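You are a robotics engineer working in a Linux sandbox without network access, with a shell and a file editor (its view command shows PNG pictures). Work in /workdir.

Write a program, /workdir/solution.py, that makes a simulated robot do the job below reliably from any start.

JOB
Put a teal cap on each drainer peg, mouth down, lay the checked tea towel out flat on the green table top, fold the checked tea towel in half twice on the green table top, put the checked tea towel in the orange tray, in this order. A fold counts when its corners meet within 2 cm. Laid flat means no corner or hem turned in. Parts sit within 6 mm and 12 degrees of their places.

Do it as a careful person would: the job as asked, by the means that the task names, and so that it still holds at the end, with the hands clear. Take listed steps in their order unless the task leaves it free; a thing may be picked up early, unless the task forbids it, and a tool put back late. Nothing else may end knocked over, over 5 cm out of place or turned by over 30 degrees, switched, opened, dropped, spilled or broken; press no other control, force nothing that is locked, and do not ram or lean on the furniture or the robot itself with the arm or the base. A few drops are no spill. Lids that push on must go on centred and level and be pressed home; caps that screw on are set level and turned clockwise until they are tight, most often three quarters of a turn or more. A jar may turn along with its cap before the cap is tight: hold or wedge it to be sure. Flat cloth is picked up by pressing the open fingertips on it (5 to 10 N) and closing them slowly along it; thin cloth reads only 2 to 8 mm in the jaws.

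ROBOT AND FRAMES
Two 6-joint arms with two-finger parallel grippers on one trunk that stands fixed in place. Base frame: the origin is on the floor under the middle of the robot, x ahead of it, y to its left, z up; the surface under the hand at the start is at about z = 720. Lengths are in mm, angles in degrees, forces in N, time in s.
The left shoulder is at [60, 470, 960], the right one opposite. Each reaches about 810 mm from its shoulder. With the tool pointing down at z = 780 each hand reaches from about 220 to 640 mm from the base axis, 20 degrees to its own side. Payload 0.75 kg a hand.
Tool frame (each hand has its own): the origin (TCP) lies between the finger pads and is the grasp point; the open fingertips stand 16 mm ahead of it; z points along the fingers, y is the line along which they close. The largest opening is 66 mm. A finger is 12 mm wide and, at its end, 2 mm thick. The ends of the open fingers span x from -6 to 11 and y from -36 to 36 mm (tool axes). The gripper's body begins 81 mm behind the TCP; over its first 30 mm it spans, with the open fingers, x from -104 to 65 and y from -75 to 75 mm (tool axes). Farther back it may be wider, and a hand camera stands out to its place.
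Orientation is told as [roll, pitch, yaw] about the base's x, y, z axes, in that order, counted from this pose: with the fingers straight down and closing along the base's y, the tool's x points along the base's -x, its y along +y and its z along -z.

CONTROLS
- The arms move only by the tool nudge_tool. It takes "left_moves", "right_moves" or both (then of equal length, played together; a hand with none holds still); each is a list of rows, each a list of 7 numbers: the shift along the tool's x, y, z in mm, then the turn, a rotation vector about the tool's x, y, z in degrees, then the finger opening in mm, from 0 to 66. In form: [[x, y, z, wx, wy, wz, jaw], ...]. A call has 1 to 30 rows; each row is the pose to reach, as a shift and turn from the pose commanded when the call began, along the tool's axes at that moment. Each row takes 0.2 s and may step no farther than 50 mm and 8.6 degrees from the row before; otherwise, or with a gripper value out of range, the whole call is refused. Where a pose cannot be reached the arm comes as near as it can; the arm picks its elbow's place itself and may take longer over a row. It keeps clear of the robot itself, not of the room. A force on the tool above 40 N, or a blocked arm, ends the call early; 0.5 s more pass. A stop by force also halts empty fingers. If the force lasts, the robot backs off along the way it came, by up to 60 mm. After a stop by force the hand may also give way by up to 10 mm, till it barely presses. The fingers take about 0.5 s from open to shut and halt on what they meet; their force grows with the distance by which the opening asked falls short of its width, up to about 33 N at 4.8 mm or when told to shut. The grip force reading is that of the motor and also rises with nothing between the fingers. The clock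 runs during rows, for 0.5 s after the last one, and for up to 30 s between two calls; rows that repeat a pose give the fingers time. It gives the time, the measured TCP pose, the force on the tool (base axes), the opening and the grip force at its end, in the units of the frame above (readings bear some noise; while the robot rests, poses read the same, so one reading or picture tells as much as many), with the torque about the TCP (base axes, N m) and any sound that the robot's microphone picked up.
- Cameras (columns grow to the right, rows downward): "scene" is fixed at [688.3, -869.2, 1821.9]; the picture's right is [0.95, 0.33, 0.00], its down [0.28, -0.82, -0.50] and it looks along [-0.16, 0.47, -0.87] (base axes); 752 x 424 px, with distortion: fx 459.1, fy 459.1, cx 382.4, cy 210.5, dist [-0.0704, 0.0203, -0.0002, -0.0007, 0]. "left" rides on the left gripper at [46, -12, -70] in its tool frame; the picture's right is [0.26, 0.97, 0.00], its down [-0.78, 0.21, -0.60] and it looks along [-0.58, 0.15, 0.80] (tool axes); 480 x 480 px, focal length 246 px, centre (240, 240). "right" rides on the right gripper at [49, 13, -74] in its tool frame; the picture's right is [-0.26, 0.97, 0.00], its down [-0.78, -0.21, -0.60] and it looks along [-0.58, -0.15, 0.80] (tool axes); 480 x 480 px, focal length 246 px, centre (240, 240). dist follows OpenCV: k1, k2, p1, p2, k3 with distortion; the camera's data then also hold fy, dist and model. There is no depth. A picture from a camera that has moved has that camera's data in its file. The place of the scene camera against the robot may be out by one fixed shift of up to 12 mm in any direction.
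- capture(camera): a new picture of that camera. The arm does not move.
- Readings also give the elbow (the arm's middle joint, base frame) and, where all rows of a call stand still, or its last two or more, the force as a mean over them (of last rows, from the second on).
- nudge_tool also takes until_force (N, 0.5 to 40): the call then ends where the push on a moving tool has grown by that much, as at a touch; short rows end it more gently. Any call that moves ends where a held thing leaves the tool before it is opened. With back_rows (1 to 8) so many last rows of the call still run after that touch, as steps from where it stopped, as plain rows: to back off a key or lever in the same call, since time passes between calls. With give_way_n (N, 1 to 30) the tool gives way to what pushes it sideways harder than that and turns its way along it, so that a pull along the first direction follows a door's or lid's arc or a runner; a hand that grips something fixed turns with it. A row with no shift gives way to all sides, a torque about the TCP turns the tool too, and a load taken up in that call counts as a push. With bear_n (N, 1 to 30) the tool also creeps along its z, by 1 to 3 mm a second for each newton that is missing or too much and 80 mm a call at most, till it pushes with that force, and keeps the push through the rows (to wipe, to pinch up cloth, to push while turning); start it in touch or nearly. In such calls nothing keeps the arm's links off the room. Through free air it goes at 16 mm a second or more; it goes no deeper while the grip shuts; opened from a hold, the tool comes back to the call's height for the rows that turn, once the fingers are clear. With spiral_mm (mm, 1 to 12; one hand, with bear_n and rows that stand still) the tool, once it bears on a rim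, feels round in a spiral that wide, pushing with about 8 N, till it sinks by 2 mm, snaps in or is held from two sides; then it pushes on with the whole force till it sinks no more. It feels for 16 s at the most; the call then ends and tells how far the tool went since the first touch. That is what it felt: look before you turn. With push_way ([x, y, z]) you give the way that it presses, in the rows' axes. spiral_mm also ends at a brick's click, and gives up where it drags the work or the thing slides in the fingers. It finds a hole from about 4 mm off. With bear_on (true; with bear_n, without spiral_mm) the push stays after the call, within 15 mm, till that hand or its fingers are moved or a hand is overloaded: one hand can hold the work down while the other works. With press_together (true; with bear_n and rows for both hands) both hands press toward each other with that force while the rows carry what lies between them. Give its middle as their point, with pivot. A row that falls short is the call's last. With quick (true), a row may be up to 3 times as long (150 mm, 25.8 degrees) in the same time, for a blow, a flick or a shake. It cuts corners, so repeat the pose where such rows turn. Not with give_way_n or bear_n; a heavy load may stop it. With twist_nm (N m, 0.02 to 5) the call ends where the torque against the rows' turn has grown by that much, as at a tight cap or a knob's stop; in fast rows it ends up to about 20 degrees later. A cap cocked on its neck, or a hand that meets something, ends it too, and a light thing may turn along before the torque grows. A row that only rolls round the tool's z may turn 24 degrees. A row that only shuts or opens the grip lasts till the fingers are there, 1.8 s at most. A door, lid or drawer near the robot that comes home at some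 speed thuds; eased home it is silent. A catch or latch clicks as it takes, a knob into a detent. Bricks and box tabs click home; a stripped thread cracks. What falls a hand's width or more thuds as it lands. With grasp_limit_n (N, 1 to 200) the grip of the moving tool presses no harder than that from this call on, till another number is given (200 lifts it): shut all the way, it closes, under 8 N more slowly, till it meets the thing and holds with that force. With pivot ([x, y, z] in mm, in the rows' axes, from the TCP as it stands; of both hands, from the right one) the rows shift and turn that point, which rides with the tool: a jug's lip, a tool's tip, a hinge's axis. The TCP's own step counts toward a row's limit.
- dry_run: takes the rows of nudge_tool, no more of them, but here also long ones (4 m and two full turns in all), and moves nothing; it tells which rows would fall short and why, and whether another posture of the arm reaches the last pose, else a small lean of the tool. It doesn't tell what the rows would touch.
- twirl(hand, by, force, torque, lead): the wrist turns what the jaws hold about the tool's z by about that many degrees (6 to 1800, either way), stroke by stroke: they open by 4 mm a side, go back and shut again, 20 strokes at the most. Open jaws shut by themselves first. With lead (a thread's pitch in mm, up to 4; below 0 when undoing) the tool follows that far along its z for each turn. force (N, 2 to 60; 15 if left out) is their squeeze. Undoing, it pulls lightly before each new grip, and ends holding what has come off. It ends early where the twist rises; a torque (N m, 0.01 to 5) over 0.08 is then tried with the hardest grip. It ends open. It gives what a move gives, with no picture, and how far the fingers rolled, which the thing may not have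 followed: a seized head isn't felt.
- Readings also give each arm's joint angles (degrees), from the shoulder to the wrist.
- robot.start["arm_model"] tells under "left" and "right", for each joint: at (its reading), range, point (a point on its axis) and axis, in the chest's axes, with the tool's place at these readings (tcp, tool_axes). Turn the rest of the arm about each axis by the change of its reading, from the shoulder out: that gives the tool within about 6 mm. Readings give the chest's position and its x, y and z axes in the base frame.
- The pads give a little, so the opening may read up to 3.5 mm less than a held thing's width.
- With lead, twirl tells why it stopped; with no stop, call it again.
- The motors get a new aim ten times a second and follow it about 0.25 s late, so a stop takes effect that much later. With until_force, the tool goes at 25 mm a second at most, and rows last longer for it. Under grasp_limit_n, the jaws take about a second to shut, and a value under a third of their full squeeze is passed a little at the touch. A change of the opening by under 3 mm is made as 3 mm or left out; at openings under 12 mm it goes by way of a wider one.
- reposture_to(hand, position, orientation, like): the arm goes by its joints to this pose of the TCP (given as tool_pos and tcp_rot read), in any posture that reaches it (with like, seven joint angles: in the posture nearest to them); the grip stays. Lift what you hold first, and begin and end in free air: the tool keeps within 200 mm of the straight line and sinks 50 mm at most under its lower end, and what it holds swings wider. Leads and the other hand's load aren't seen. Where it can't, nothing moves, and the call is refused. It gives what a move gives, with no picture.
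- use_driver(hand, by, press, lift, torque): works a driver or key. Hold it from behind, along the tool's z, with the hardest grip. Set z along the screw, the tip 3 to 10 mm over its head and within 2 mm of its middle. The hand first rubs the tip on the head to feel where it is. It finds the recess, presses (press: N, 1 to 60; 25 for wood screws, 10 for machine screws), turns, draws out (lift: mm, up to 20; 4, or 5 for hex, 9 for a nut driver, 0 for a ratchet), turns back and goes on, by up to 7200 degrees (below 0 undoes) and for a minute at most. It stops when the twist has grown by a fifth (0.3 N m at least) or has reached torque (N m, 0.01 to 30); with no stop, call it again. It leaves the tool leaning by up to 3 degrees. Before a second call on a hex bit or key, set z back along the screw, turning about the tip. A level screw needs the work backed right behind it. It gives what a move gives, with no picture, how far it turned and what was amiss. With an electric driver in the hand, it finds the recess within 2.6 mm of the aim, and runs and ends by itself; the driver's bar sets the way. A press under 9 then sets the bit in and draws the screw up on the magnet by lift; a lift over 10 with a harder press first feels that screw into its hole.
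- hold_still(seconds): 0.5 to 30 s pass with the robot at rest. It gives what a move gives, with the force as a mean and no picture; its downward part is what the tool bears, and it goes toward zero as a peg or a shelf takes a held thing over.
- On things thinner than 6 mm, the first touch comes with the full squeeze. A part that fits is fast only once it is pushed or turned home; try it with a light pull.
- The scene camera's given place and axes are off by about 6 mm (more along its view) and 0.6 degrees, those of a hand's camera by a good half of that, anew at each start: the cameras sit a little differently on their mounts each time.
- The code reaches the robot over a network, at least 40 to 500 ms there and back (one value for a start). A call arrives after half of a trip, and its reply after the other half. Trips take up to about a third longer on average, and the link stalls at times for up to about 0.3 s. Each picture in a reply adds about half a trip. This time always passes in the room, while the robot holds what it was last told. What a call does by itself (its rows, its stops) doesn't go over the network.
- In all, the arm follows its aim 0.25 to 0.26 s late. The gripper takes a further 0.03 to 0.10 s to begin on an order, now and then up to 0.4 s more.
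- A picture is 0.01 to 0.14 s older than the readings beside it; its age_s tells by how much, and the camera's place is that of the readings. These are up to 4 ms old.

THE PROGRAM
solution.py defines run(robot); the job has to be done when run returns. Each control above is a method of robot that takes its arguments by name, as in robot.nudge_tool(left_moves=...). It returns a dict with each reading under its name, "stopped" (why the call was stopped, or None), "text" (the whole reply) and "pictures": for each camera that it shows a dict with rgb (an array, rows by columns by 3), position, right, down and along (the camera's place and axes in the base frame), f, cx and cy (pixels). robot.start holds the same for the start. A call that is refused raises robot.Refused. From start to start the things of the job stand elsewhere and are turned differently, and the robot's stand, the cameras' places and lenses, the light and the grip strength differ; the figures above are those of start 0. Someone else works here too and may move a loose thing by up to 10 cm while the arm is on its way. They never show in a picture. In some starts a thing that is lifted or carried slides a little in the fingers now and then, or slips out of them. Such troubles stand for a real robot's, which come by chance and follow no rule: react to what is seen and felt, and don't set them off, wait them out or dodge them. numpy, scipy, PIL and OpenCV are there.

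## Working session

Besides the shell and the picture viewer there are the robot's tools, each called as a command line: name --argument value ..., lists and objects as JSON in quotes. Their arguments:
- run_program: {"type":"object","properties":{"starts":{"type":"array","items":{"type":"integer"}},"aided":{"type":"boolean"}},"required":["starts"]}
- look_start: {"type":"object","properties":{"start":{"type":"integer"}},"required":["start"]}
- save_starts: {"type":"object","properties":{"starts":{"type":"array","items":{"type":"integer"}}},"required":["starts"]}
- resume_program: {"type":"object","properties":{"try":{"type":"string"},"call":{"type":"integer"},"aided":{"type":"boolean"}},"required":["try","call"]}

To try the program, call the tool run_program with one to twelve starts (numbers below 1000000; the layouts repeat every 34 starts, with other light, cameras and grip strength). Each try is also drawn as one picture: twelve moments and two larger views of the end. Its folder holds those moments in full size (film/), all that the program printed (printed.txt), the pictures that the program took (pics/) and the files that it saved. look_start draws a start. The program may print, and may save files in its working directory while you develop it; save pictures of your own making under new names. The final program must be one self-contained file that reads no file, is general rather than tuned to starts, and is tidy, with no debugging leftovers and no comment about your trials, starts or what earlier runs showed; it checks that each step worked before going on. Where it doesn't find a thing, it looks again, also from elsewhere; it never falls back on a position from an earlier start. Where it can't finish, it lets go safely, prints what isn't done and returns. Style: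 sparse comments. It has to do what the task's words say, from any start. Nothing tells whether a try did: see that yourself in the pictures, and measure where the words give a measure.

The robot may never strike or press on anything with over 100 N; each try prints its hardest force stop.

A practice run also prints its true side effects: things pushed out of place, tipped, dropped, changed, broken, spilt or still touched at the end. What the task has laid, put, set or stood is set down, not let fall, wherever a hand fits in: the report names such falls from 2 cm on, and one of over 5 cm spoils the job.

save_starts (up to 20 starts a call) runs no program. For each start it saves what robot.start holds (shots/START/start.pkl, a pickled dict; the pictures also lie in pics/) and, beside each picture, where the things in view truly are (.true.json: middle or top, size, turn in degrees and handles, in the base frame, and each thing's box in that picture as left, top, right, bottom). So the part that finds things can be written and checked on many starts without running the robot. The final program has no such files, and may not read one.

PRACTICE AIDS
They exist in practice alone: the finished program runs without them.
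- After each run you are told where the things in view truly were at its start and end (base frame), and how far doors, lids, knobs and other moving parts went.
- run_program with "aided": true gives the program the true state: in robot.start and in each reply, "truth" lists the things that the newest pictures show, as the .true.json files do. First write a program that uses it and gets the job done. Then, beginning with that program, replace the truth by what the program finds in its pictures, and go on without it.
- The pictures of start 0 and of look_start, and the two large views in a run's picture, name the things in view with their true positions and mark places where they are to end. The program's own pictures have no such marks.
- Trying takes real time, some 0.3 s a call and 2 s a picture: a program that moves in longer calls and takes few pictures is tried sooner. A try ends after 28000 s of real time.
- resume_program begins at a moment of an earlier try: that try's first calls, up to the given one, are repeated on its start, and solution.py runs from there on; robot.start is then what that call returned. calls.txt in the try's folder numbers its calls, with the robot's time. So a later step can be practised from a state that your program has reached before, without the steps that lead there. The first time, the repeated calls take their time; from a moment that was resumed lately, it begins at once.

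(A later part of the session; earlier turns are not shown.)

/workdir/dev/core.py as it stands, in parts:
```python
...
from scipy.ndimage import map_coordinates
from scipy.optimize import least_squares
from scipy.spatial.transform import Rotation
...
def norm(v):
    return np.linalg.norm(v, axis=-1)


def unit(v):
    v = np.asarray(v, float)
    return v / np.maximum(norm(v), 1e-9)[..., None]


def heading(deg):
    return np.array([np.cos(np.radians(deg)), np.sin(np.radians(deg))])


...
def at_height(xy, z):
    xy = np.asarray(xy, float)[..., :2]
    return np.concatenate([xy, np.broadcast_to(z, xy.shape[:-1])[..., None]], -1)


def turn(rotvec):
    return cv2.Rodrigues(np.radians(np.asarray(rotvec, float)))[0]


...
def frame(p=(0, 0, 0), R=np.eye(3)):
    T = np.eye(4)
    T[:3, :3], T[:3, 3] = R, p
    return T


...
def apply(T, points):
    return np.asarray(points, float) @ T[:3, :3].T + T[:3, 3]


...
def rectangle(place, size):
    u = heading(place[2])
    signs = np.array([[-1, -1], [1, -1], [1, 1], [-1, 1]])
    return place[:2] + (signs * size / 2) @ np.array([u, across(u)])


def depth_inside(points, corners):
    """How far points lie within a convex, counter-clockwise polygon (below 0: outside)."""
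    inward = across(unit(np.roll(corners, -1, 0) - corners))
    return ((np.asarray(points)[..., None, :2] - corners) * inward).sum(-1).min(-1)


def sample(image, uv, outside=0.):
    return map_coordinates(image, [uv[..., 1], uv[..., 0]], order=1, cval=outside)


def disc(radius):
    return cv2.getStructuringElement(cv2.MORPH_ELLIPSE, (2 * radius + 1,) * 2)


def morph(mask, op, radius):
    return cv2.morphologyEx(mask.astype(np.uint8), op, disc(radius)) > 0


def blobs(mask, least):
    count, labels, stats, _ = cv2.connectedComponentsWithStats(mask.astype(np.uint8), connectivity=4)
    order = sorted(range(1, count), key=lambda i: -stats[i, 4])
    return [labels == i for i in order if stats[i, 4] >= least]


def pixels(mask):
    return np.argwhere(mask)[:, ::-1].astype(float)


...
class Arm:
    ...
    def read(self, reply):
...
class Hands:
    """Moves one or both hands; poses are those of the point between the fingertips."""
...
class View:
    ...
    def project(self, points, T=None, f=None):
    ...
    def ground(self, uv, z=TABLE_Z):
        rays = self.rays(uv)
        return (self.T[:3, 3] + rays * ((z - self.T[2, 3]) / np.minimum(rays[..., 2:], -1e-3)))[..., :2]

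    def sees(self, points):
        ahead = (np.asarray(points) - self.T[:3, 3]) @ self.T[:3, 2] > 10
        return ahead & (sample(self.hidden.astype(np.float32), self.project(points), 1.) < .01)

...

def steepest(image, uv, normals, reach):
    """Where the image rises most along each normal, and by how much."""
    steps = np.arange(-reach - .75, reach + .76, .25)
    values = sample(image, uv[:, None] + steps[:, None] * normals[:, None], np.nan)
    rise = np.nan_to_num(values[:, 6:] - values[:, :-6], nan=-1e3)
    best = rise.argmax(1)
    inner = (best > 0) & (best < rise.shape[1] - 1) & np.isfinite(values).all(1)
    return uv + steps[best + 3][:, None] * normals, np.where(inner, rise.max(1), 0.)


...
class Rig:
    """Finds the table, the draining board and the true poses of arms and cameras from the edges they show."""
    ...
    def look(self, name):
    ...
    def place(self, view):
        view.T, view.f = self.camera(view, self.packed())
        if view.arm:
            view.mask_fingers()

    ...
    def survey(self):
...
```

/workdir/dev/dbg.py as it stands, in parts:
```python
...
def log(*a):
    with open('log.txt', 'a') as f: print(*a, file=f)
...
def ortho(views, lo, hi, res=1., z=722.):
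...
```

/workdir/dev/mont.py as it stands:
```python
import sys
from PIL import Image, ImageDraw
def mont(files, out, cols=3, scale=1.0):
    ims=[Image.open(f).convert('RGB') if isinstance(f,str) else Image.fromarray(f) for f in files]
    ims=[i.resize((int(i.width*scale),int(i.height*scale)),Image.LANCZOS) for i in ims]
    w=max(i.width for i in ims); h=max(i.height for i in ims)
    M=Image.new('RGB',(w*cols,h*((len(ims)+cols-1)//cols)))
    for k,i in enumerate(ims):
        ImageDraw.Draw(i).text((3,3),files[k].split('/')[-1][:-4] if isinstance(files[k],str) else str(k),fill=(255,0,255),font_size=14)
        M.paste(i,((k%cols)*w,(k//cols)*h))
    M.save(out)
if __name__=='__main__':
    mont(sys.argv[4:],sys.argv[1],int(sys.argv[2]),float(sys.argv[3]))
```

```bash
cd /workdir && grep -l -i "cap" dev/e*.py; grep -n -i "cap" dev/e3.py | head -20; python3 - <<'E'
import json,glob,numpy as np
for k in range(0,34,1):
    T=json.load(open(glob.glob(f'shots/{k}/pics/*scene.true.json')[0]))
    T=T if isinstance(T,list) else T.get('things',T)
    if k==0: 
        for t in T: print({a:b for a,b in t.items() if a not in('box',)})
    b=[t for t in T if t['name']=='draining board']; d=[t for t in T if t['name']=='cap drainer']
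    if not b or not d: print(k,'none'); continue
    b=np.array(b[0]['centre'][:2])
    print(k, b, (np.array(d[0]['centre'][:2])-b), d[0].get('size'), sorted([(np.array(t['centre'][:2])-b).round().astype(int).tolist() for t in T if 'bottle cap' in t['name']],key=lambda p:p[1]), set(t['name'] for t in T)-{'teal bottle cap','draining board','cap drainer','orange tray','green table top','checked tea towel'})
E
```

```text
dev/e2.py
{'name': 'teal bottle cap', 'centre': [335.0, -518.0, 734.0], 'size': [28.0, 28.0, 13.0], 'yaw': -90.0, 'tilt': 0, 'foot_top_z': [728.0, 741.0]}
{'name': 'teal bottle cap', 'centre': [325.0, -459.0, 734.0], 'size': [28.0, 28.0, 13.0], 'yaw': -40.0, 'tilt': 0, 'foot_top_z': [728.0, 741.0]}
{'name': 'teal bottle cap', 'centre': [335.0, -400.0, 734.0], 'size': [28.0, 28.0, 13.0], 'yaw': 10.0, 'tilt': 0, 'foot_top_z': [728.0, 741.0]}
{'name': 'teal bottle cap', 'centre': [325.0, -341.0, 734.0], 'size': [28.0, 28.0, 13.0], 'yaw': 60.0, 'tilt': 0, 'foot_top_z': [728.0, 741.0]}
{'name': 'teal bottle cap', 'centre': [335.0, -282.0, 734.0], 'size': [28.0, 28.0, 13.0], 'yaw': 110.0, 'tilt': 0, 'foot_top_z': [728.0, 741.0]}
{'name': 'checked tea towel', 'centre': [448.0, 188.0, 720.0], 'corners': [[234.0, -5.0, 716.0], [691.0, 62.0, 722.0], [657.0, 376.0, 721.0], [230.0, 308.0, 678.0]], 'top_z': 724.0, 'own_corners': [[234.0, -5.0, 716.0], [691.0, 62.0, 722.0], [657.0, 376.0, 721.0], [230.0, 308.0, 678.0]], 'lies_open': 1.0}
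{'name': 'green table top', 'top': [548.0, -200.0, 720.0], 'size': [1180.0, 580.0], 'yaw': -90.0}
{'name': 'orange tray', 'top': [613.0, -400.0, 724.0], 'size': [218.0, 288.0], 'yaw': 0.0}
{'name': 'cap drainer', 'centre': [420.0, -400.0, 746.0], 'size': [60.0, 260.0, 36.0], 'yaw': 0.0, 'tilt': 0, 'foot_top_z': [728.0, 764.0]}
{'name': 'draining board', 'centre': [378.0, -400.0, 724.0], 'size': [170.0, 300.0, 8.0], 'yaw': 0.0, 'tilt': 0, 'foot_top_z': [720.0, 728.0]}
{'name': 'orange tray', 'centre': [613.0, -400.0, 735.0], 'size': [230.0, 300.0, 30.0], 'yaw': 0.0, 'tilt': 0, 'foot_top_z': [720.0, 750.0]}
{'name': 'folded yellow t-shirt', 'centre': [471.0, -688.0, 751.0], 'size': [189.0, 229.0, 21.0], 'yaw': -89.0, 'tilt': 0, 'foot_top_z': [741.0, 762.0]}
{'name': 'folded yellow t-shirt', 'centre': [469.0, -685.0, 730.0], 'size': [189.0, 229.0, 21.0], 'yaw': -91.0, 'tilt': 0, 'foot_top_z': [718.0, 742.0]}
0 [ 378. -400.] [42.  0.] [60.0, 260.0, 36.0] [[-43, -118], [-53, -59], [-43, 0], [-53, 59], [-43, 118]] {'folded yellow t-shirt'}
1 [ 328. -350.] [42.  0.] [60.0, 260.0, 36.0] [[-43, -118], [-53, -59], [-43, 0], [-53, 59], [-43, 118]] {'folded yellow t-shirt'}
2 [ 328. -350.] [42.  0.] [60.0, 260.0, 36.0] [[-43, -118], [-53, -59], [-43, 0], [-53, 59], [-43, 118]] {'folded yellow t-shirt'}
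3 [ 328. -350.] [42.  0.] [60.0, 260.0, 36.0] [[-43, -118], [-53, -59], [-43, 0], [-53, 59], [-43, 118]] {'folded yellow t-shirt'}
4 [ 328. -350.] [42.  0.] [60.0, 260.0, 36.0] [[-43, -118], [-53, -59], [-43, 0], [-53, 59], [-43, 118]] {'folded yellow t-shirt'}
5 [ 378. -400.] [42.  0.] [60.0, 260.0, 36.0] [[-43, -118], [-53, -59], [-43, 0], [-53, 59], [-43, 118]] {'folded yellow t-shirt'}
6 [ 378. -400.] [42.  0.] [60.0, 260.0, 36.0] [[-43, -118], [-53, -59], [-43, 0], [-53, 59], [-43, 118]] {'folded yellow t-shirt'}
7 [ 328. -350.] [42.  0.] [60.0, 260.0, 36.0] [[-43, -118], [-53, -59], [-43, 0], [-53, 59], [-43, 118]] {'folded yellow t-shirt'}
8 [ 328. -350.] [42.  0.] [60.0, 260.0, 36.0] [[-43, -118], [-53, -59], [-43, 0], [-53, 59], [-43, 118]] {'folded yellow t-shirt'}
9 [ 328. -350.] [42.  0.] [60.0, 260.0, 36.0] [[-43, -118], [-53, -59], [-43, 0], [-53, 59], [-43, 118]] {'folded yellow t-shirt'}
10 [ 378. -400.] [42.  0.] [60.0, 260.0, 36.0] [[-43, -118], [-53, -59], [-43, 0], [-53, 59], [-43, 118]] {'folded yellow t-shirt'}
11 [ 378. -400.] [42.  0.] [60.0, 260.0, 36.0] [[-43, -118], [-53, -59], [-43, 0], [-53, 59], [-43, 118]] {'folded yellow t-shirt'}
12 [ 378. -400.] [42.  0.] [60.0, 260.0, 36.0] [[-43, -118], [-53, -59], [-43, 0], [-53, 59], [-43, 118]] {'folded yellow t-shirt'}
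13 [ 328. -400.] [42.  0.] [60.0, 260.0, 36.0] [[-43, -118], [-53, -59], [-43, 0], [-53, 59], [-43, 118]] {'folded yellow t-shirt'}
14 [ 378. -400.] [42.  0.] [60.0, 260.0, 36.0] [[-43, -118], [-53, -59], [-43, 0], [-53, 59], [-43, 118]] {'folded yellow t-shirt'}
15 [ 328. -350.] [42.  0.] [60.0, 260.0, 36.0] [[-43, -118], [-53, -59], [-43, 0], [-53, 59], [-43, 118]] {'folded yellow t-shirt'}
16 [ 378. -400.] [42.  0.] [60.0, 260.0, 36.0] [[-43, -118], [-53, -59], [-43, 0], [-53, 59], [-43, 118]] {'folded yellow t-shirt'}
17 [ 378. -400.] [42.  0.] [60.0, 260.0, 36.0] [[-43, -118], [-53, -59], [-43, 0], [-53, 59], [-43, 118]] {'folded yellow t-shirt'}
18 [ 378. -400.] [42.  0.] [60.0, 260.0, 36.0] [[-43, -118], [-53, -59], [-43, 0], [-53, 59], [-43, 118]] {'folded yellow t-shirt'}
19 [ 378. -400.] [42.  0.] [60.0, 260.0, 36.0] [[-43, -118], [-53, -59], [-43, 0], [-53, 59], [-43, 118]] set()
20 [ 328. -350.] [42.  0.] [60.0, 260.0, 36.0] [[-43, -118], [-53, -59], [-43, 0], [-53, 59], [-43, 118]] {'folded yellow t-shirt'}
21 [ 328. -350.] [42.  0.] [60.0, 260.0, 36.0] [[-43, -118], [-53, -59], [-43, 0], [-53, 59], [-43, 118]] {'folded yellow t-shirt'}
22 [ 378. -400.] [42.  0.] [60.0, 260.0, 36.0] [[-43, -118], [-53, -59], [-43, 0], [-53, 59], [-43, 118]] {'folded yellow t-shirt'}
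23 [ 328. -350.] [42.  0.] [60.0, 260.0, 36.0] [[-43, -118], [-53, -59], [-43, 0], [-53, 59], [-43, 118]] {'folded yellow t-shirt'}
24 [ 378. -400.] [42.  0.] [60.0, 260.0, 36.0] [[-43, -118], [-53, -59], [-43, 0], [-53, 59], [-43, 118]] {'folded yellow t-shirt'}
25 [ 328. -350.] [42.  0.] [60.0, 260.0, 36.0] [[-43, -118], [-53, -59], [-43, 0], [-53, 59], [-43, 118]] {'folded yellow t-shirt'}
26 [ 328. -350.] [42.  0.] [60.0, 260.0, 36.0] [[-43, -118], [-53, -59], [-43, 0], [-53, 59], [-43, 118]] {'folded yellow t-shirt'}
27 [ 328. -350.] [42.  0.] [60.0, 260.0, 36.0] [[-43, -118], [-53, -59], [-43, 0], [-53, 59], [-43, 118]] {'folded yellow t-shirt'}
28 [ 378. -400.] [42.  0.] [60.0, 260.0, 36.0] [[-43, -118], [-53, -59], [-43, 0], [-53, 59], [-43, 118]] {'folded yellow t-shirt'}
29 [ 378. -400.] [42.  0.] [60.0, 260.0, 36.0] [[-43, -118], [-53, -59], [-43, 0], [-53, 59], [-43, 118]] set()
30 [ 378. -400.] [42.  0.] [60.0, 260.0, 36.0] [[-43, -118], [-53, -59], [-43, 0], [-53, 59], [-43, 118]] {'folded yellow t-shirt'}
31 [ 328. -350.] [42.  0.] [60.0, 260.0, 36.0] [[-43, -118], [-53, -59], [-43, 0], [-53, 59], [-43, 118]] {'folded yellow t-shirt'}
32 [ 378. -400.] [42.  0.] [60.0, 260.0, 36.0] [[-43, -118], [-53, -59], [-43, 0], [-53, 59], [-43, 118]] {'folded yellow t-shirt'}
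33 [ 378. -400.] [42.  0.] [60.0, 260.0, 36.0] [[-43, -118], [-53, -59], [-43, 0], [-53, 59], [-43, 118]] {'folded yellow t-shirt'}
```

```bash
cd /workdir && cat > dev/ld.py <<'E'
"""offline: rebuild the rig from a try's record"""
import sys, os, pickle, importlib.util, numpy as np, cv2
sys.path.insert(0, '/workdir/dev')
from mont import mont
def module(*parts):
    src = ''.join(open('/workdir/dev/' + p).read() for p in parts)
    m = type(sys)('m'); exec(compile(src, 'parts', 'exec'), m.__dict__); return m
def load_rec(p):
    f = open('/workdir/runs/%s/rec.pkl' % p, 'rb'); R = []
    while True:
        try: R.append(pickle.load(f))
        except EOFError: return R
class Replay:
    def __init__(s, R): s.R = R; s.n = 0; s.start = R[0][2]
    def __getattr__(s, name):
        def call(**kw):
            s.n += 1; assert s.R[s.n][0] == name, (s.n, name, s.R[s.n][0]); return s.R[s.n][2]
        return call
def rig_of(m, run):
    r = Replay(load_rec(run)); H = m.Hands(r); rig = m.Rig(r, H); rig.survey(); return r, H, rig
def views_of(m, r, H, rig):
    """all later pictures: (call, view, truth)"""
    out = []
    while r.n + 1 < len(r.R):
        name, kw, q = r.R[r.n + 1]
        if name == 'capture': v = rig.look(kw['camera']); out.append((r.n, v, q.get('truth')))
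        else:
            r.n += 1
            if 'left_width' in q:
                for a in H.arms.values(): a.read(q)
    return out
E
cat > /tmp/a.py <<'E'
import sys; sys.path.insert(0,'/workdir/dev')
from ld import *
m=module('core.py','dbg.py')
ims=[]
for run in ['012_start12','012_start60','011_start17']:
    r,H,rig=rig_of(m,run)
    vs=[v for v in rig.views if v.name=='right']
    ims+=[np.clip(v.rgb*(100/v.felt_bright),0,255).astype(np.uint8) for v in vs[:4]]
mont(ims,'/workdir/v/m.png',4,.75)
E
python3 /tmp/a.py
```

```text
(no output)
```

View /workdir/v/m.png

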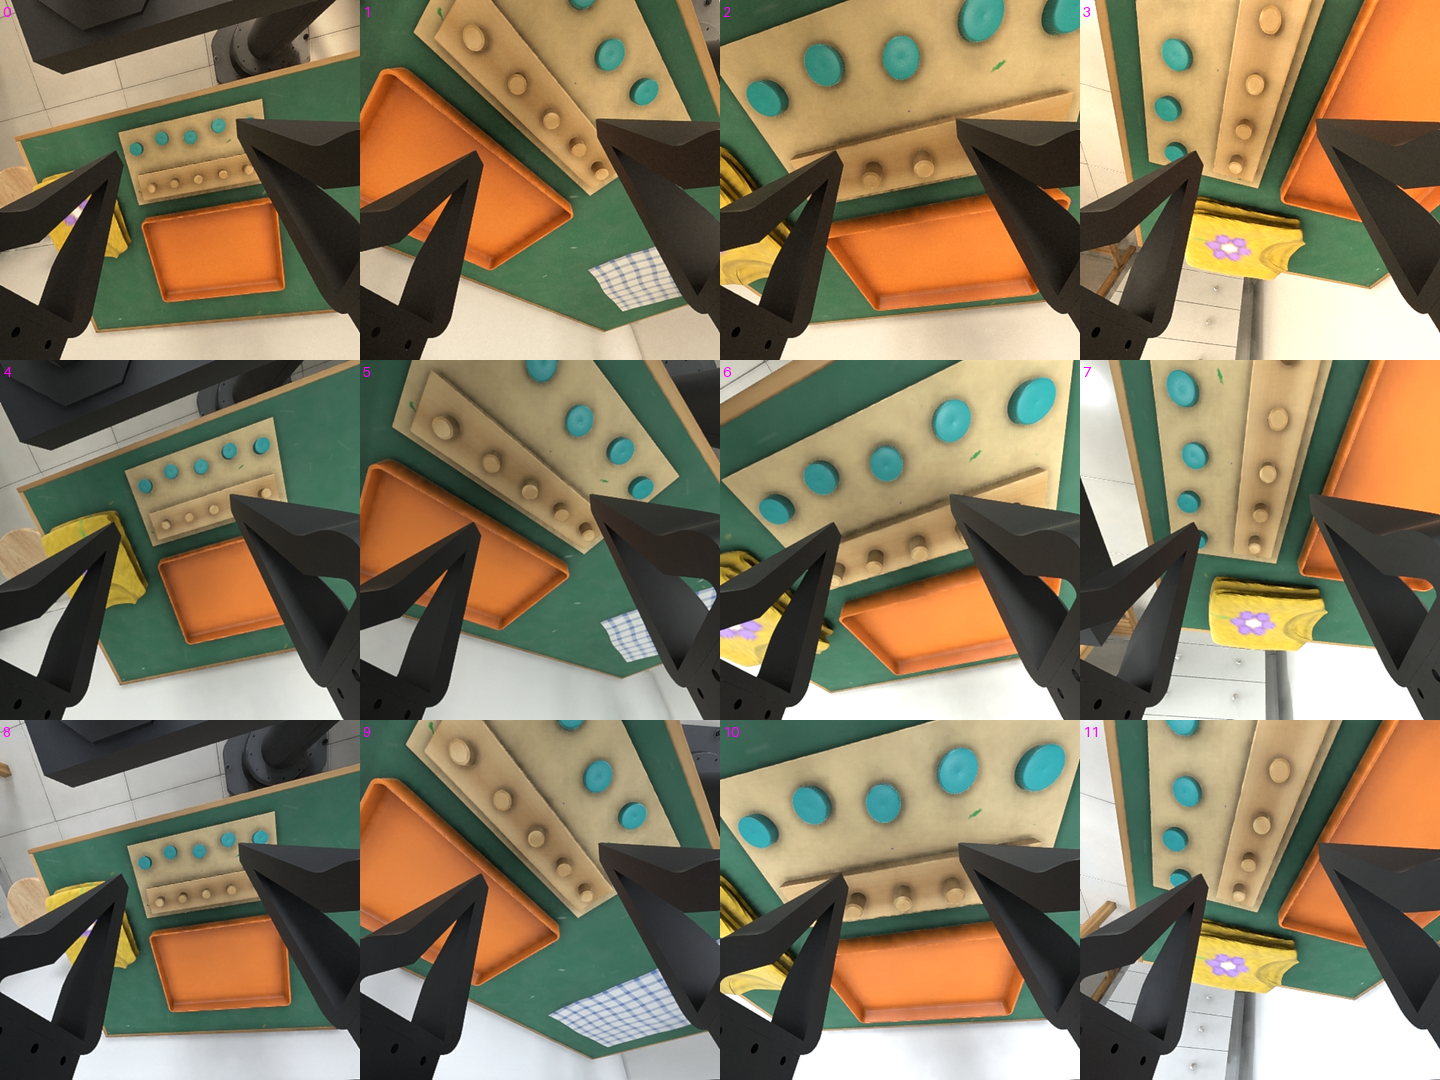

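```bash
cd /workdir && cat > /tmp/a.py <<'E'
import sys; sys.path.insert(0,'/workdir/dev')
from ld import *
m=module('core.py','dbg.py')
ims=[]
for run in ['012_start12','012_start60','011_start17','010_start85']:
    r,H,rig=rig_of(m,run)
    vs=[v for v in rig.views if v.name=='right']
    b=rig.board[:2]; lo,hi=b+[-10,-150],b+[95,150]
    print(run,rig.board)
    os_=[m.ortho([v],lo,hi,.5,764.).astype(np.float32) for v in vs]
    W=[(o.max(2)>0).astype(np.float32) for o in os_]
    N=[]
    for o,w in zip(os_,W):
        g=np.log(o.mean(2)+5); bl=cv2.GaussianBlur(g*w,(0,0),20)/(cv2.GaussianBlur(w,(0,0),20)+1e-6); N.append((g-bl)*w)
    avg=np.sum(N,0)/np.maximum(np.sum(W,0),1)
    ims+=[os_[1].astype(np.uint8),np.repeat(np.clip(128+400*avg,0,255).astype(np.uint8)[...,None],3,2)]
mont(ims,'/workdir/v/m.png',2,1)
E
python3 /tmp/a.py
```

```text
012_start12 [ 374.3 -402.6   -0.2]
012_start60 [ 328.7 -346.9   -0.1]
011_start17 [ 375.  -403.1   -0.2]
010_start85 [ 373.7 -403.5   -0.2]
```

View /workdir/v/m.png

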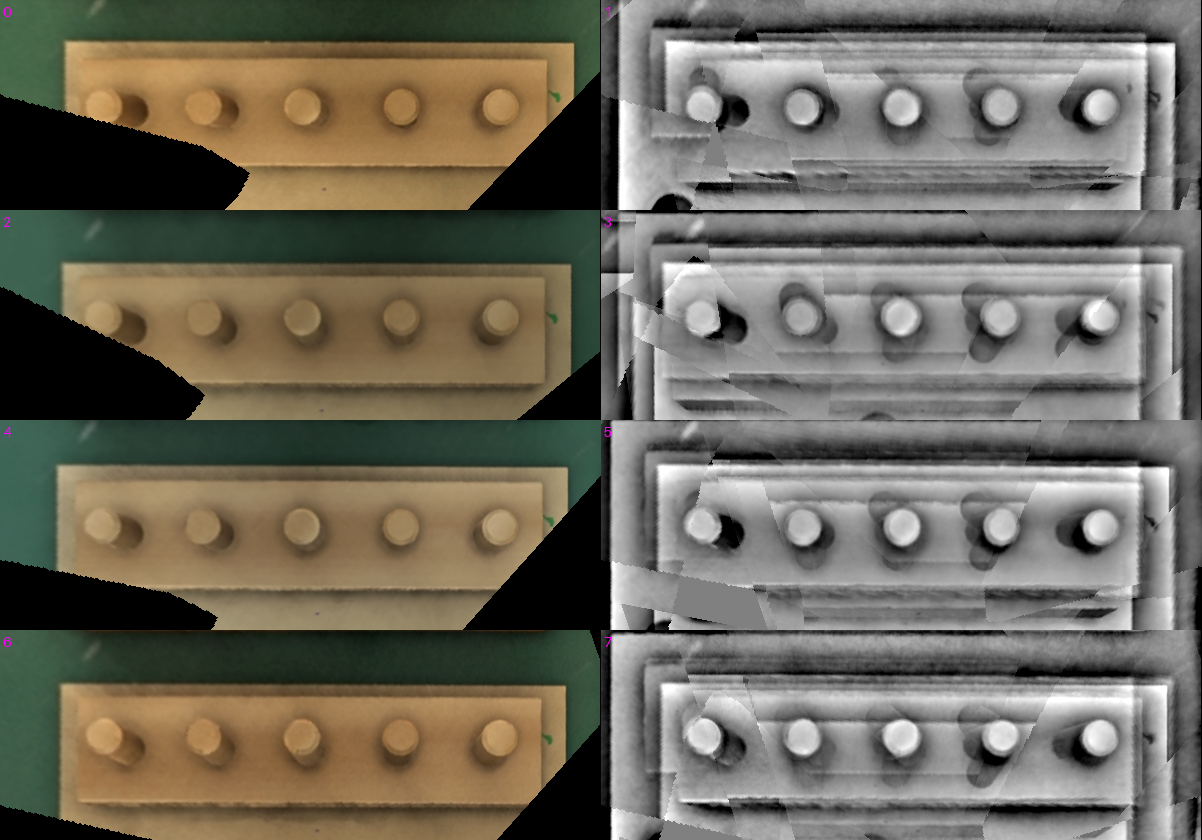

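```bash
cd /workdir && python3 - <<'E'
s=open('dev/core.py').read()
s=s.replace('''def steepest(image''','''class Plan:
    """A level grid onto which pictures are projected."""

    def __init__(self, corners, margin, step):
        self.low, self.step = np.min(corners, 0)[:2] - margin, step
        axes = map(np.arange, self.low, np.max(corners, 0)[:2] + margin, (step, step))
        self.points = np.stack(np.meshgrid(*axes), -1)

    def of(self, view, image, z):
        points = at_height(self.points, z)
        uv = view.project(points).astype(np.float32)
        return cv2.remap(image.astype(np.float32), uv, None, cv2.INTER_LINEAR), view.sees(points)

    def at(self, image, xy):
        return sample(image, (xy - self.low) / self.step)


def steepest(image''')
open('dev/core.py','w').write(s)
E
cat > dev/caps.py <<'E'


# ---------------------------------------------------------------- caps

CAP_RADIUS, CAP_HEIGHT = 14., 13.
PEG_TOP, PEG_RADIUS, PEG_PITCH = 764., 9., 49.5
SEAT_Z = PEG_TOP + 1.2 - CAP_HEIGHT / 2
RIMS = np.array([[*CAP_RADIUS * heading(a), z] for a in range(0, 360, 10) for z in (-CAP_HEIGHT / 2, CAP_HEIGHT / 2)])


def cap_edge(view, blob):
    """Points on the outline of a teal blob, where nothing hides it."""
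    uv = max(cv2.findContours(blob.astype(np.uint8), cv2.RETR_EXTERNAL, cv2.CHAIN_APPROX_NONE)[0], key=len)[:, 0]
    outward = unit(uv - uv.mean(0))
    found, rise = steepest(view.smooth[..., 0], uv.astype(float), outward, 2)
    found = np.where(rise[:, None] > 6, found, uv + .5 * outward)
    beyond = uv + 3 * outward
    clear = (sample(view.hidden.astype(np.float32), beyond, 1.) < .01) & (sample(view.bright, beyond) > 25)
    return found[clear]


def fit_cap(sightings, guess, spread):
    """The pose of a cap near the guess that fits its outlines in the views, and their usual miss in mm."""
    def posed(x):
        return frame(guess[:3, 3] + x[:3], turn(x[3:]) @ guess[:3, :3])

    def misses(x):
        parts = []
        for view, edge in sightings:
            hull = cv2.convexHull(view.project(apply(posed(x), RIMS)).astype(np.float32), returnPoints=False)
            outline = view.project(apply(posed(x), RIMS[hull[:, 0]]))
            parts.append(depth_inside(edge, outline) * norm(guess[:3, 3] - view.T[:3, 3]) / view.f[0])
        return np.concatenate(parts)

    x = least_squares(lambda x: np.r_[misses(x * spread), x], np.zeros(6), loss='soft_l1', diff_step=1e-3).x * spread
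    return posed(x), np.sqrt(np.mean(misses(x) ** 2))


def peg_likeness(views, plan):
    """High where the views agree on a light disc, or a cap, at the height of the pegs' tops."""
    offsets = np.stack(np.meshgrid(*[np.arange(-12, 12.1, plan.step)] * 2), -1)
    ring = np.exp(-(norm(offsets) - PEG_RADIUS) ** 2 / 1.5)
    ring /= ring.sum()
    total, weight = 0., .3
    for view in views:
        shade, seen = plan.of(view, np.log(view.smooth.sum(2) + 10), PEG_TOP)
        slope = np.stack(np.gradient(shade, plan.step)[::-1], -1) / .03
        slope *= (seen / np.maximum(norm(slope), 1))[..., None]
        total = total - sum(cv2.filter2D(slope[..., k], -1, ring * unit(offsets)[..., k]) for k in (0, 1))
        weight = weight + cv2.filter2D(seen.astype(np.float32), -1, ring)
    return total / weight


def peg_row(place):
    return place[..., None, :2] + PEG_PITCH * np.arange(-2, 3)[:, None] * heading(place[..., 2]).T[..., None, :]


def find_pegs(views, area):
    plan = Plan(area, 30, 1.)
    likeness = peg_likeness(views, plan)
    peaks = (likeness == cv2.dilate(likeness, disc(6))) & (likeness > .2)
    places = np.array([[*p, a] for p in plan.points[peaks] for a in np.arange(0, 180, .5)]).reshape(-1, 3)
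    if not len(places):
        return None, 0.
    best = places[plan.at(likeness, peg_row(places)).sum(1).argmax()]
    best = minimize(lambda x: -plan.at(likeness, peg_row(best + x)).sum(), np.zeros(3), method='Powell').x + best
    return peg_row(best), plan.at(likeness, peg_row(best))
E
sed -i 's/from scipy.optimize import least_squares/from scipy.optimize import least_squares, minimize/' dev/core.py
cat > /tmp/a.py <<'E'
import sys,glob,time; sys.path.insert(0,'/workdir/dev')
from ld import *
m=module('core.py','caps.py','dbg.py')
for run in ['012_start12','012_start60','012_start70','012_start108','011_start17','010_start85','008_start153','008_start187','008_start51','008_start119']:
    r,H,rig=rig_of(m,run)
    vs=[v for v in rig.views if v.name=='right']
    t=time.time()
    P,sc=m.find_pegs(vs,m.rectangle(rig.board,m.BOARD_SIZE))
    print(run,(P-rig.board[:2])[[0,2,4]].round(1).tolist(),np.round(sc*100),round(time.time()-t,1))
    for v in vs[1:3]:
        out=[]
        for b in m.blobs(m.morph(v.teal,cv2.MORPH_OPEN,1),150):
            e=m.cap_edge(v,b)
            if len(e)<30: continue
            g=m.frame(m.at_height(v.ground(m.pixels(b).mean(0),734.5),734.5))
            T,rms=m.fit_cap([(v,e)],g,np.array([20,20,20,.01,.01,.01]))
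            T2,rms2=m.fit_cap([(v,e)],g,np.array([20,20,.01,.01,.01,.01]))
            out.append(((T2[:2,3]-rig.board[:2]).round(1).tolist(),round(T[2,3]-734.5,1),round(rms,2),round(rms2,2)))
        if run in('012_start12','012_start60','008_start153'): print('   ',[[o[0],*map(float,o[1:])] for o in out])
E
python3 /tmp/a.py
```

```text
012_start12 [[41.6, -99.2], [41.6, -0.2], [41.6, 98.8]] [74. 66. 80. 64. 67.] 0.3
    [[[-43.0, 0.2], -26.8, 0.93, 2.4], [[-54.4, 61.8], -32.9, 1.0, 2.89], [[-55.8, -59.6], -5.1, 0.46, 0.47]]
    [[[-54.3, 61.0], -21.1, 0.75, 2.26], [[-43.1, -0.1], -6.6, 0.41, 0.85], [[-53.0, -59.7], -19.1, 0.85, 2.25], [[-42.9, -120.8], -24.3, 1.26, 3.03], [[-43.0, 124.8], 11.5, 0.74, 0.79]]
012_start60 [[41.8, -98.6], [41.8, 0.4], [41.8, 99.4]] [68. 63. 70. 44. 53.] 0.3
    [[[-42.7, 0.3], -21.6, 0.76, 1.84], [[-54.2, -60.2], -19.5, 0.64, 0.97], [[-53.0, 61.6], -33.1, 0.69, 2.69], [[-41.7, 121.4], -36.0, 0.69, 1.73]]
    [[[-42.5, 117.6], -29.3, 1.72, 4.32], [[-51.3, 60.7], -19.0, 2.46, 3.22], [[-41.1, -1.1], -18.4, 1.47, 2.23], [[-52.0, -62.6], -25.9, 0.95, 2.75], [[-41.8, -125.1], -38.1, 1.46, 4.34]]
012_start70 [[41.5, -99.3], [41.5, -0.3], [41.5, 98.7]] [77. 65. 73. 51. 59.] 0.3
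012_start108 [[41.0, -99.0], [41.0, -0.0], [41.0, 99.0]] [72. 57. 71. 50. 71.] 0.3
011_start17 [[41.6, -99.2], [41.6, -0.2], [41.6, 98.8]] [77. 61. 78. 61. 67.] 0.3
010_start85 [[41.4, -98.8], [41.4, 0.2], [41.4, 99.2]] [80. 68. 81. 68. 70.] 0.3
008_start153 [[41.3, -98.9], [41.3, 0.1], [41.3, 99.1]] [69. 55. 83. 76. 72.] 0.4
    [[[-53.1, -58.5], -17.2, 0.63, 1.6], [[-42.9, 1.3], -21.8, 0.77, 1.73], [[-52.3, 62.8], -30.9, 0.46, 1.39]]
    [[[-41.8, 118.8], -18.3, 1.86, 3.3], [[-52.4, 59.7], -14.7, 0.87, 1.8], [[-42.6, -0.1], -10.4, 0.58, 1.14], [[-52.4, -61.1], -21.5, 0.83, 2.18], [[-42.1, -123.9], -32.0, 1.31, 3.74]]
008_start187 [[41.5, -98.3], [41.5, 0.7], [41.5, 99.7]] [70. 51. 79. 82. 81.] 0.2
008_start51 [[41.3, -99.4], [41.3, -0.4], [41.3, 98.6]] [70. 61. 76. 49. 59.] 0.4
008_start119 [[41.3, -98.4], [41.3, 0.6], [41.3, 99.6]] [74. 62. 80. 58. 64.] 0.3
```

```bash
cd /workdir && cat > /tmp/a.py <<'E'
import sys,glob,time; sys.path.insert(0,'/workdir/dev')
from ld import *
m=module('core.py','caps.py','dbg.py')
ims=[]
for run in ['012_start12','012_start60','008_start153']:
    r,H,rig=rig_of(m,run)
    v=[v for v in rig.views if v.name=='right'][2]
    for d in [[-43, -118], [-53, -59], [-43, 0], [-53, 59], [-43, 118]]:
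        T=m.frame(m.at_height(rig.board[:2]+d,734.5))
        c=v.project(T[:3,3]).astype(int); S=3
        im=cv2.resize(np.clip(v.rgb*(100/v.felt_bright),0,255).astype(np.uint8),None,fx=S,fy=S,interpolation=cv2.INTER_CUBIC)
        for b in m.blobs(m.morph(v.teal,cv2.MORPH_OPEN,1),150):
            for p in m.cap_edge(v,b): cv2.circle(im,tuple(((p+.5)*S).astype(int)),0,(255,0,0),-1)
        for p in v.project(m.apply(T,m.RIMS)): cv2.circle(im,tuple(((p+.5)*S).astype(int)),1,(255,255,0),-1)
        im=np.pad(im,((135,135),(135,135),(0,0)))
        ims.append(im[c[1]*S:c[1]*S+270,c[0]*S:c[0]*S+270])
        print(v.smooth[c[1],c[0]].round(),end=' ')
mont(ims,'/workdir/v/m.png',5,1)
E
python3 /tmp/a.py
```

```text
[ 45. 120. 105.] [ 45. 112.  97.] [ 57. 128. 114.] [ 57. 136. 121.] [ 53. 138. 123.] [ 46. 126. 124.] [ 45. 120. 119.] [ 44. 120. 120.] [ 60. 152. 152.] [ 61. 168. 168.] [ 49. 135. 129.] [ 47. 121. 115.] [ 43. 118. 113.] [ 54. 137. 132.] [ 52. 146. 142.] 
```

View /workdir/v/m.png

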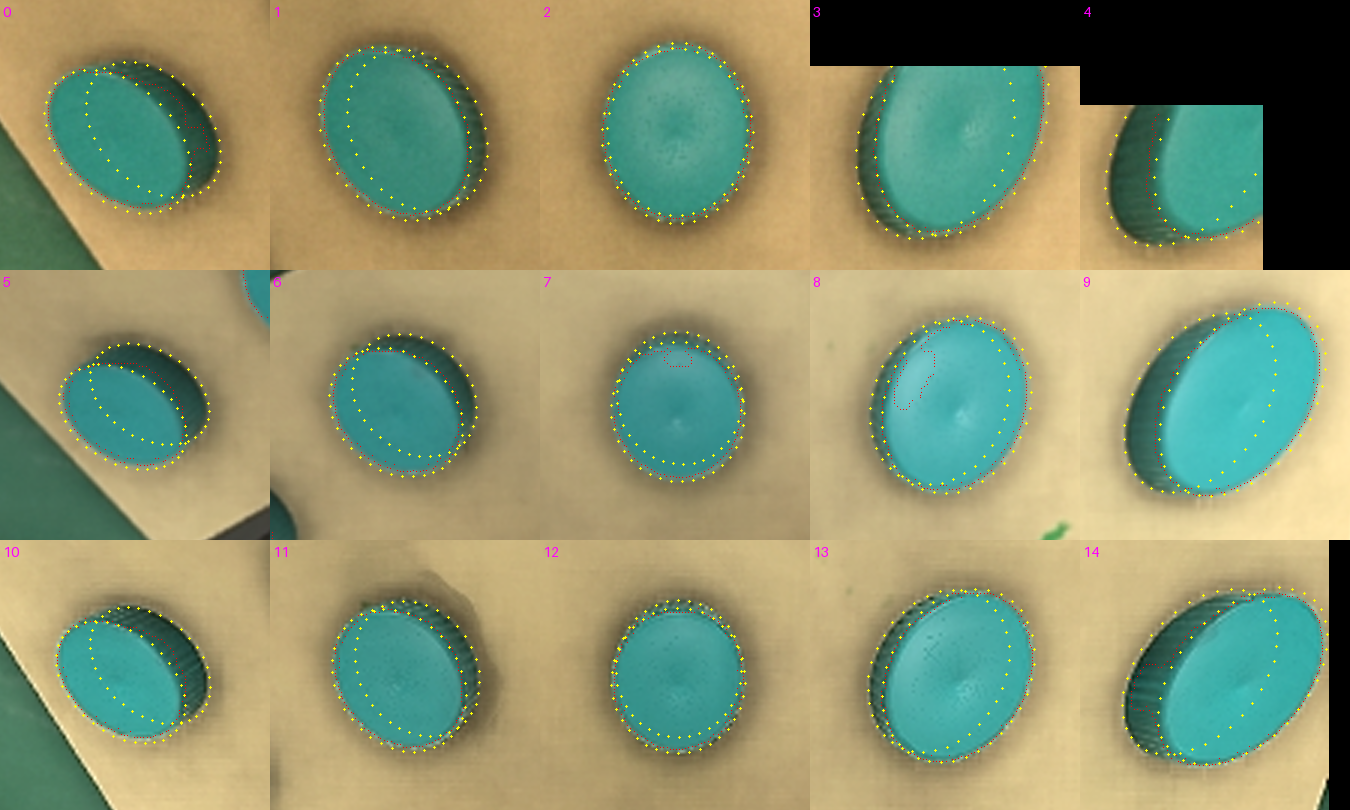

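```bash
cd /workdir && python3 - <<'E'
s=open('dev/caps.py').read()
a=s.index("RIMS = "); b=s.index("def peg_likeness")
s=s[:a]+'''FACE_RADIUS = 13.4


def cap_faces(view):
    """Outlines of the bright teal patches in a view, as far as nothing hides them."""
    tint = view.smooth @ np.array([-2., 1., 1.])
    faces = []
    for blob in blobs(morph(view.teal & ~view.hidden, cv2.MORPH_OPEN, 1), 40):
        inner = pixels(blob & (tint > .65 * np.percentile(tint[blob], 70)))
        hull = cv2.convexHull(inner.astype(np.float32))[:, 0]
        if len(hull) < 5:
            continue
        centre = (hull.min(0) + hull.max(0)) / 2
        rays = heading(np.arange(0, 360, 6)).T
        steps = np.arange(2, 70, .5)
        reach = steps[(depth_inside(centre + steps[:, None, None] * rays, hull) < 0).argmax(0)]
        found, fall = steepest(-tint, centre + reach[:, None] * rays, rays, 2)
        clear = (fall > 8) & (sample(view.hidden.astype(np.float32), found + 3 * rays, 1.) < .01)
        if clear.sum() >= 20:
            faces.append(found[clear])
    return faces


def fit_face(sightings, guess, spread):
    """The pose of a cap's round face near the guess that fits its outlines, and their usual miss in mm."""
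    def posed(x):
        return frame(guess[:3, 3] + guess[:3, :3] @ x[:3], guess[:3, :3] @ turn([*x[3:], 0]))

    def misses(x):
        back, parts = np.linalg.inv(posed(x)), []
        for view, edge in sightings:
            eye, rays = apply(back, view.T[:3, 3]), view.rays(edge) @ back[:3, :3].T
            parts.append(norm(eye[:2] - eye[2] * rays[:, :2] / rays[:, 2:]) - FACE_RADIUS)
        return np.concatenate(parts)

    x = least_squares(lambda x: np.r_[misses(x * spread), x], np.zeros(5), loss='soft_l1', f_scale=.4).x * spread
    return posed(x), np.percentile(np.abs(misses(x)), 80)


'''+s[b:]
s=s.replace("SEAT_Z = PEG_TOP + 1.2 - CAP_HEIGHT / 2","SEAT_Z = PEG_TOP + 1.2")
open('dev/caps.py','w').write(s)
E
cat > /tmp/a.py <<'E'
import sys,glob,time; sys.path.insert(0,'/workdir/dev')
from ld import *
m=module('core.py','caps.py','dbg.py')
D=np.array([[-43, -118], [-53, -59], [-43, 0], [-53, 59], [-43, 118]])
for run in ['012_start12','012_start60','012_start70','012_start108','011_start17','010_start85','008_start153','008_start187','008_start51','008_start119']:
    r,H,rig=rig_of(m,run)
    vs=[v for v in rig.views if v.name in('right','scene')]
    for k,v in enumerate(vs[:5]):
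        out=[]
        for e in m.cap_faces(v):
            g=m.frame(m.at_height(v.ground(e.mean(0),741),741))
            T,rms=m.fit_face([(v,e)],g,np.array([20,20,1e3,.01,.01]))
            T2,rms2=m.fit_face([(v,e)],g,np.array([20,20,.01,.01,.01]))
            d=T2[:2,3]-rig.board[:2]-D; d=d[m.norm(d).argmin()]
            out.append([m.norm(d),(T[2,3]-741)/(v.T[2,3]-741)*100,rms*10,rms2*10,len(e)])
        if out and k in (0,1,3): print(run,k,np.round(out).astype(int).tolist())
E
python3 /tmp/a.py
```

```text
012_start12 0 [[1, 3, 6, 7, 41], [1, 3, 8, 8, 46], [1, 1, 8, 8, 39], [2, 2, 9, 9, 43], [2, 5, 12, 13, 49]]
012_start12 1 [[0, 1, 2, 3, 59], [0, 0, 3, 3, 57], [1, 2, 3, 4, 60], [1, 3, 5, 8, 59]]
012_start12 3 [[0, 1, 1, 2, 42], [0, 1, 1, 2, 58], [0, 1, 1, 2, 56], [1, 0, 2, 2, 57], [1, 1, 1, 1, 30]]
012_start60 0 [[2, 6, 10, 16, 52], [2, 6, 12, 16, 60], [2, 6, 13, 16, 55], [1, 2, 12, 12, 58], [2, 4, 10, 14, 60]]
012_start60 1 [[1, 3, 5, 6, 56], [1, 2, 3, 5, 54], [0, 0, 2, 2, 55], [1, 1, 2, 2, 48], [1, 2, 3, 5, 54]]
012_start60 3 [[0, 1, 1, 2, 58], [0, 2, 1, 3, 52], [0, 1, 2, 3, 52], [1, 1, 2, 2, 58], [1, -1, 3, 3, 59]]
012_start70 0 [[1, 4, 9, 8, 42], [1, 3, 10, 9, 46], [2, 5, 9, 13, 47], [2, 1, 11, 10, 44], [2, 10, 14, 27, 55]]
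012_start70 1 [[1, 2, 3, 3, 46], [1, 3, 4, 7, 55], [0, 1, 3, 3, 55], [1, 1, 3, 3, 58], [1, 2, 4, 6, 50]]
012_start70 3 [[0, 1, 1, 2, 56], [0, 2, 1, 3, 52], [1, 1, 1, 2, 54], [1, 0, 2, 2, 59], [1, 15, 3, 3, 29]]
012_start108 0 [[1, 2, 8, 7, 40], [2, 3, 7, 7, 37], [2, 1, 12, 11, 39], [2, 3, 9, 9, 40], [5, 0, 8, 8, 40]]
012_start108 1 [[1, 0, 2, 3, 40], [2, 0, 3, 3, 36], [1, 0, 3, 3, 46], [0, -2, 2, 4, 40], [1, 4, 2, 4, 24]]
012_start108 3 [[1, 0, 1, 1, 53], [1, 1, 1, 2, 53], [0, 1, 2, 3, 57], [0, 1, 2, 2, 57], [1, -1, 2, 2, 57]]
011_start17 0 [[2, 6, 10, 15, 52]]
011_start17 1 [[1, 1, 2, 3, 42], [0, 0, 2, 2, 60], [1, 1, 3, 4, 60], [1, 2, 4, 5, 60], [1, 11, 2, 7, 33]]
011_start17 3 [[1, 1, 2, 2, 58], [1, 2, 1, 3, 53], [0, 2, 2, 4, 52], [0, 1, 1, 2, 58], [0, -1, 2, 3, 58]]
010_start85 0 [[1, 3, 7, 8, 40], [1, 5, 12, 12, 43], [1, 2, 10, 9, 43], [1, 5, 12, 13, 45], [3, 4, 12, 11, 49]]
010_start85 1 [[1, 2, 4, 6, 54], [1, 1, 3, 4, 60], [0, 0, 2, 2, 60], [1, 2, 5, 5, 60], [2, 3, 6, 9, 60]]
010_start85 3 [[1, 0, 4, 4, 59], [1, 1, 2, 4, 55], [0, 1, 2, 2, 58], [0, -1, 4, 3, 55], [1, -2, 3, 5, 56]]
008_start153 1 [[0, 1, 2, 3, 60], [0, 2, 2, 4, 44], [1, 3, 3, 7, 60], [1, 4, 4, 8, 58], [1, 8, 2, 4, 33]]
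008_start153 3 [[0, 1, 1, 2, 55], [0, 1, 2, 3, 55], [0, 2, 2, 4, 56], [1, 1, 2, 3, 59], [1, 0, 3, 3, 59]]
008_start187 0 [[2, 3, 12, 14, 60], [3, 6, 7, 12, 60], [2, 2, 8, 8, 59], [1, 1, 9, 11, 59]]
008_start187 1 [[0, 0, 3, 3, 54], [0, 0, 3, 3, 60], [1, 2, 4, 6, 60], [1, 3, 5, 6, 60], [1, 7, 4, 5, 34]]
008_start187 3 [[0, -1, 5, 3, 43], [0, 1, 1, 2, 50], [0, 1, 2, 3, 52], [1, 1, 1, 2, 53], [1, -1, 3, 4, 53]]
008_start51 0 [[1, 8, 13, 20, 56], [1, 7, 13, 19, 59], [1, 7, 13, 20, 55], [2, 8, 15, 22, 55]]
008_start51 1 [[1, 0, 2, 2, 51], [0, -1, 3, 3, 57], [2, 2, 4, 5, 60], [1, 0, 3, 3, 51], [1, 7, 2, 4, 29]]
008_start51 3 [[1, 0, 2, 2, 59], [1, 1, 2, 2, 60], [0, 1, 2, 2, 60], [1, 0, 2, 2, 58], [1, -1, 2, 3, 59]]
008_start119 0 [[2, 5, 10, 14, 60], [1, 3, 9, 10, 51], [1, 3, 9, 9, 60]]
008_start119 1 [[0, 0, 2, 2, 32], [0, -1, 3, 4, 53], [1, 2, 2, 4, 58], [1, 2, 5, 6, 55], [1, 5, 3, 3, 29]]
008_start119 3 [[0, 0, 2, 2, 58], [0, 2, 2, 3, 50], [1, 1, 2, 3, 60], [1, 0, 2, 2, 56], [1, -1, 2, 3, 58]]
```

```bash
cd /workdir && sed -i 's/FACE_RADIUS = 13.4/FACE_RADIUS = 13.5/' dev/caps.py && cat > /tmp/a.py <<'E'
import sys,glob,time,os; sys.path.insert(0,'/workdir/dev')
from ld import *
for d in sorted(glob.glob('/workdir/runs/0*/rec.pkl')):
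    run=d.split('/')[-2]
    if int(run[:3])>12: continue
    R=load_rec(run); known={}; out=[]
    for t in R[0][2].get('truth',[]):
        if 'centre' in t: known.setdefault(t['name'],[]).append(np.array(t['centre']))
    for i,(n,kw,q) in enumerate(R[1:],1):
        for t in q.get('truth') or []:
            if 'centre' not in t or 'towel' in t['name'] or 'shirt' in t['name']: continue
            L=known.setdefault(t['name'],[]); c=np.array(t['centre'])
            if not L or min(np.linalg.norm(c-k) for k in L)>3:
                if L and (len(L)>=5 or 'bottle' not in t['name']): out.append((i,t['name'],c.tolist()))
                L.append(c)
    if out: print(run,len(R),out[:4])
E
python3 /tmp/a.py; tail -5 runs/004_start1/printed.txt | cut -c1-300
```

```text
005_start1 47 [(24, 'teal bottle cap', [312.0, -394.0, 735.0]), (25, 'teal bottle cap', [315.0, -397.0, 734.0])]
go right [ 328. -350.  924.] [0. 0. 0.] -> [330.9, -350.8, 923.2] [-0.2, 0.2, 0.1] F [7.2, 1.2, 0.2] w 66.0 0.0 None t 57.2 [] 3.0
go right [328. -70. 924.] [  0.   0. -70.] -> [357.9, -107.0, 917.7] [-1.1, -3.3, -73.6] F [-8.8, -33.8, -0.8] w 66.0 0.1 None t 60.6 [] 3.7
go right [448. -90. 924.] [   0.  -10. -120.] -> [365.6, -98.7, 917.8] [-2.1, -5.1, -81.5] F [-15.7, -32.4, -1.9] w 66.0 0.0 None t 62.3 [] 1.8
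go right [ 288. -350.  984.] [0. 0. 0.] -> [396.8, -379.9, 938.1] [7.6, -3.0, 39.5] F [4.9, 2.3, -1.7] w 66.0 0.0 None t 67.5 [] 3.9
go right [ 288. -350.  894.] [0. 0. 0.] -> [397.5, -371.8, 856.2] [6.8, -3.8, 39.1] F [1.8, -0.5, 4.2] w 66.0 0.1 None t 69.9 [] 1.6
```

```bash
cd /workdir && cat > /tmp/a.py <<'E'
import sys,glob,time,os; sys.path.insert(0,'/workdir/dev')
from ld import *
R=load_rec('005_start1')
for i,(n,kw,q) in enumerate(R[:32]):
    if i>=18: print(i,n,kw.get('camera'),q.get('time_s'),q.get('right_tool_pos'),q.get('right_width'),[t['centre'] for t in q.get('truth') or [] if 'bottle' in t['name']] if n=='capture' else '')
E
python3 /tmp/a.py
```

```text
18 capture left None None None [[285.0, -468.0, 734.0], [275.0, -409.0, 734.0], [285.0, -350.0, 734.0], [275.0, -291.0, 734.0], [285.0, -232.0, 734.0]]
19 capture right None None None [[285.0, -468.0, 734.0], [275.0, -409.0, 734.0], [285.0, -350.0, 734.0], [275.0, -291.0, 734.0], [285.0, -232.0, 734.0]]
20 nudge_tool None 41.4 [293.2, -351.6, 805.7] 66.0 
21 nudge_tool None 42.6 [291.7, -352.8, 806.3] 66.0 
22 nudge_tool None 43.9 [290.6, -352.1, 806.4] 66.0 
23 nudge_tool None 45.1 [292.1, -351.5, 797.2] 66.0 
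24 nudge_tool None 46.3 [292.2, -352.1, 795.3] 66.0 
25 nudge_tool None 47.5 [290.2, -353.4, 794.8] 66.0 
26 nudge_tool None 48.8 [292.3, -352.7, 795.7] 66.0 
27 nudge_tool None 50.0 [293.7, -352.1, 797.3] 66.0 
28 nudge_tool None 51.2 [291.2, -352.1, 796.6] 66.0 
29 nudge_tool None 52.5 [295.2, -352.5, 796.5] 66.0 
30 nudge_tool None 53.7 [295.8, -353.1, 796.0] 66.0 
31 nudge_tool None 54.9 [293.4, -352.0, 796.1] 66.0 
```

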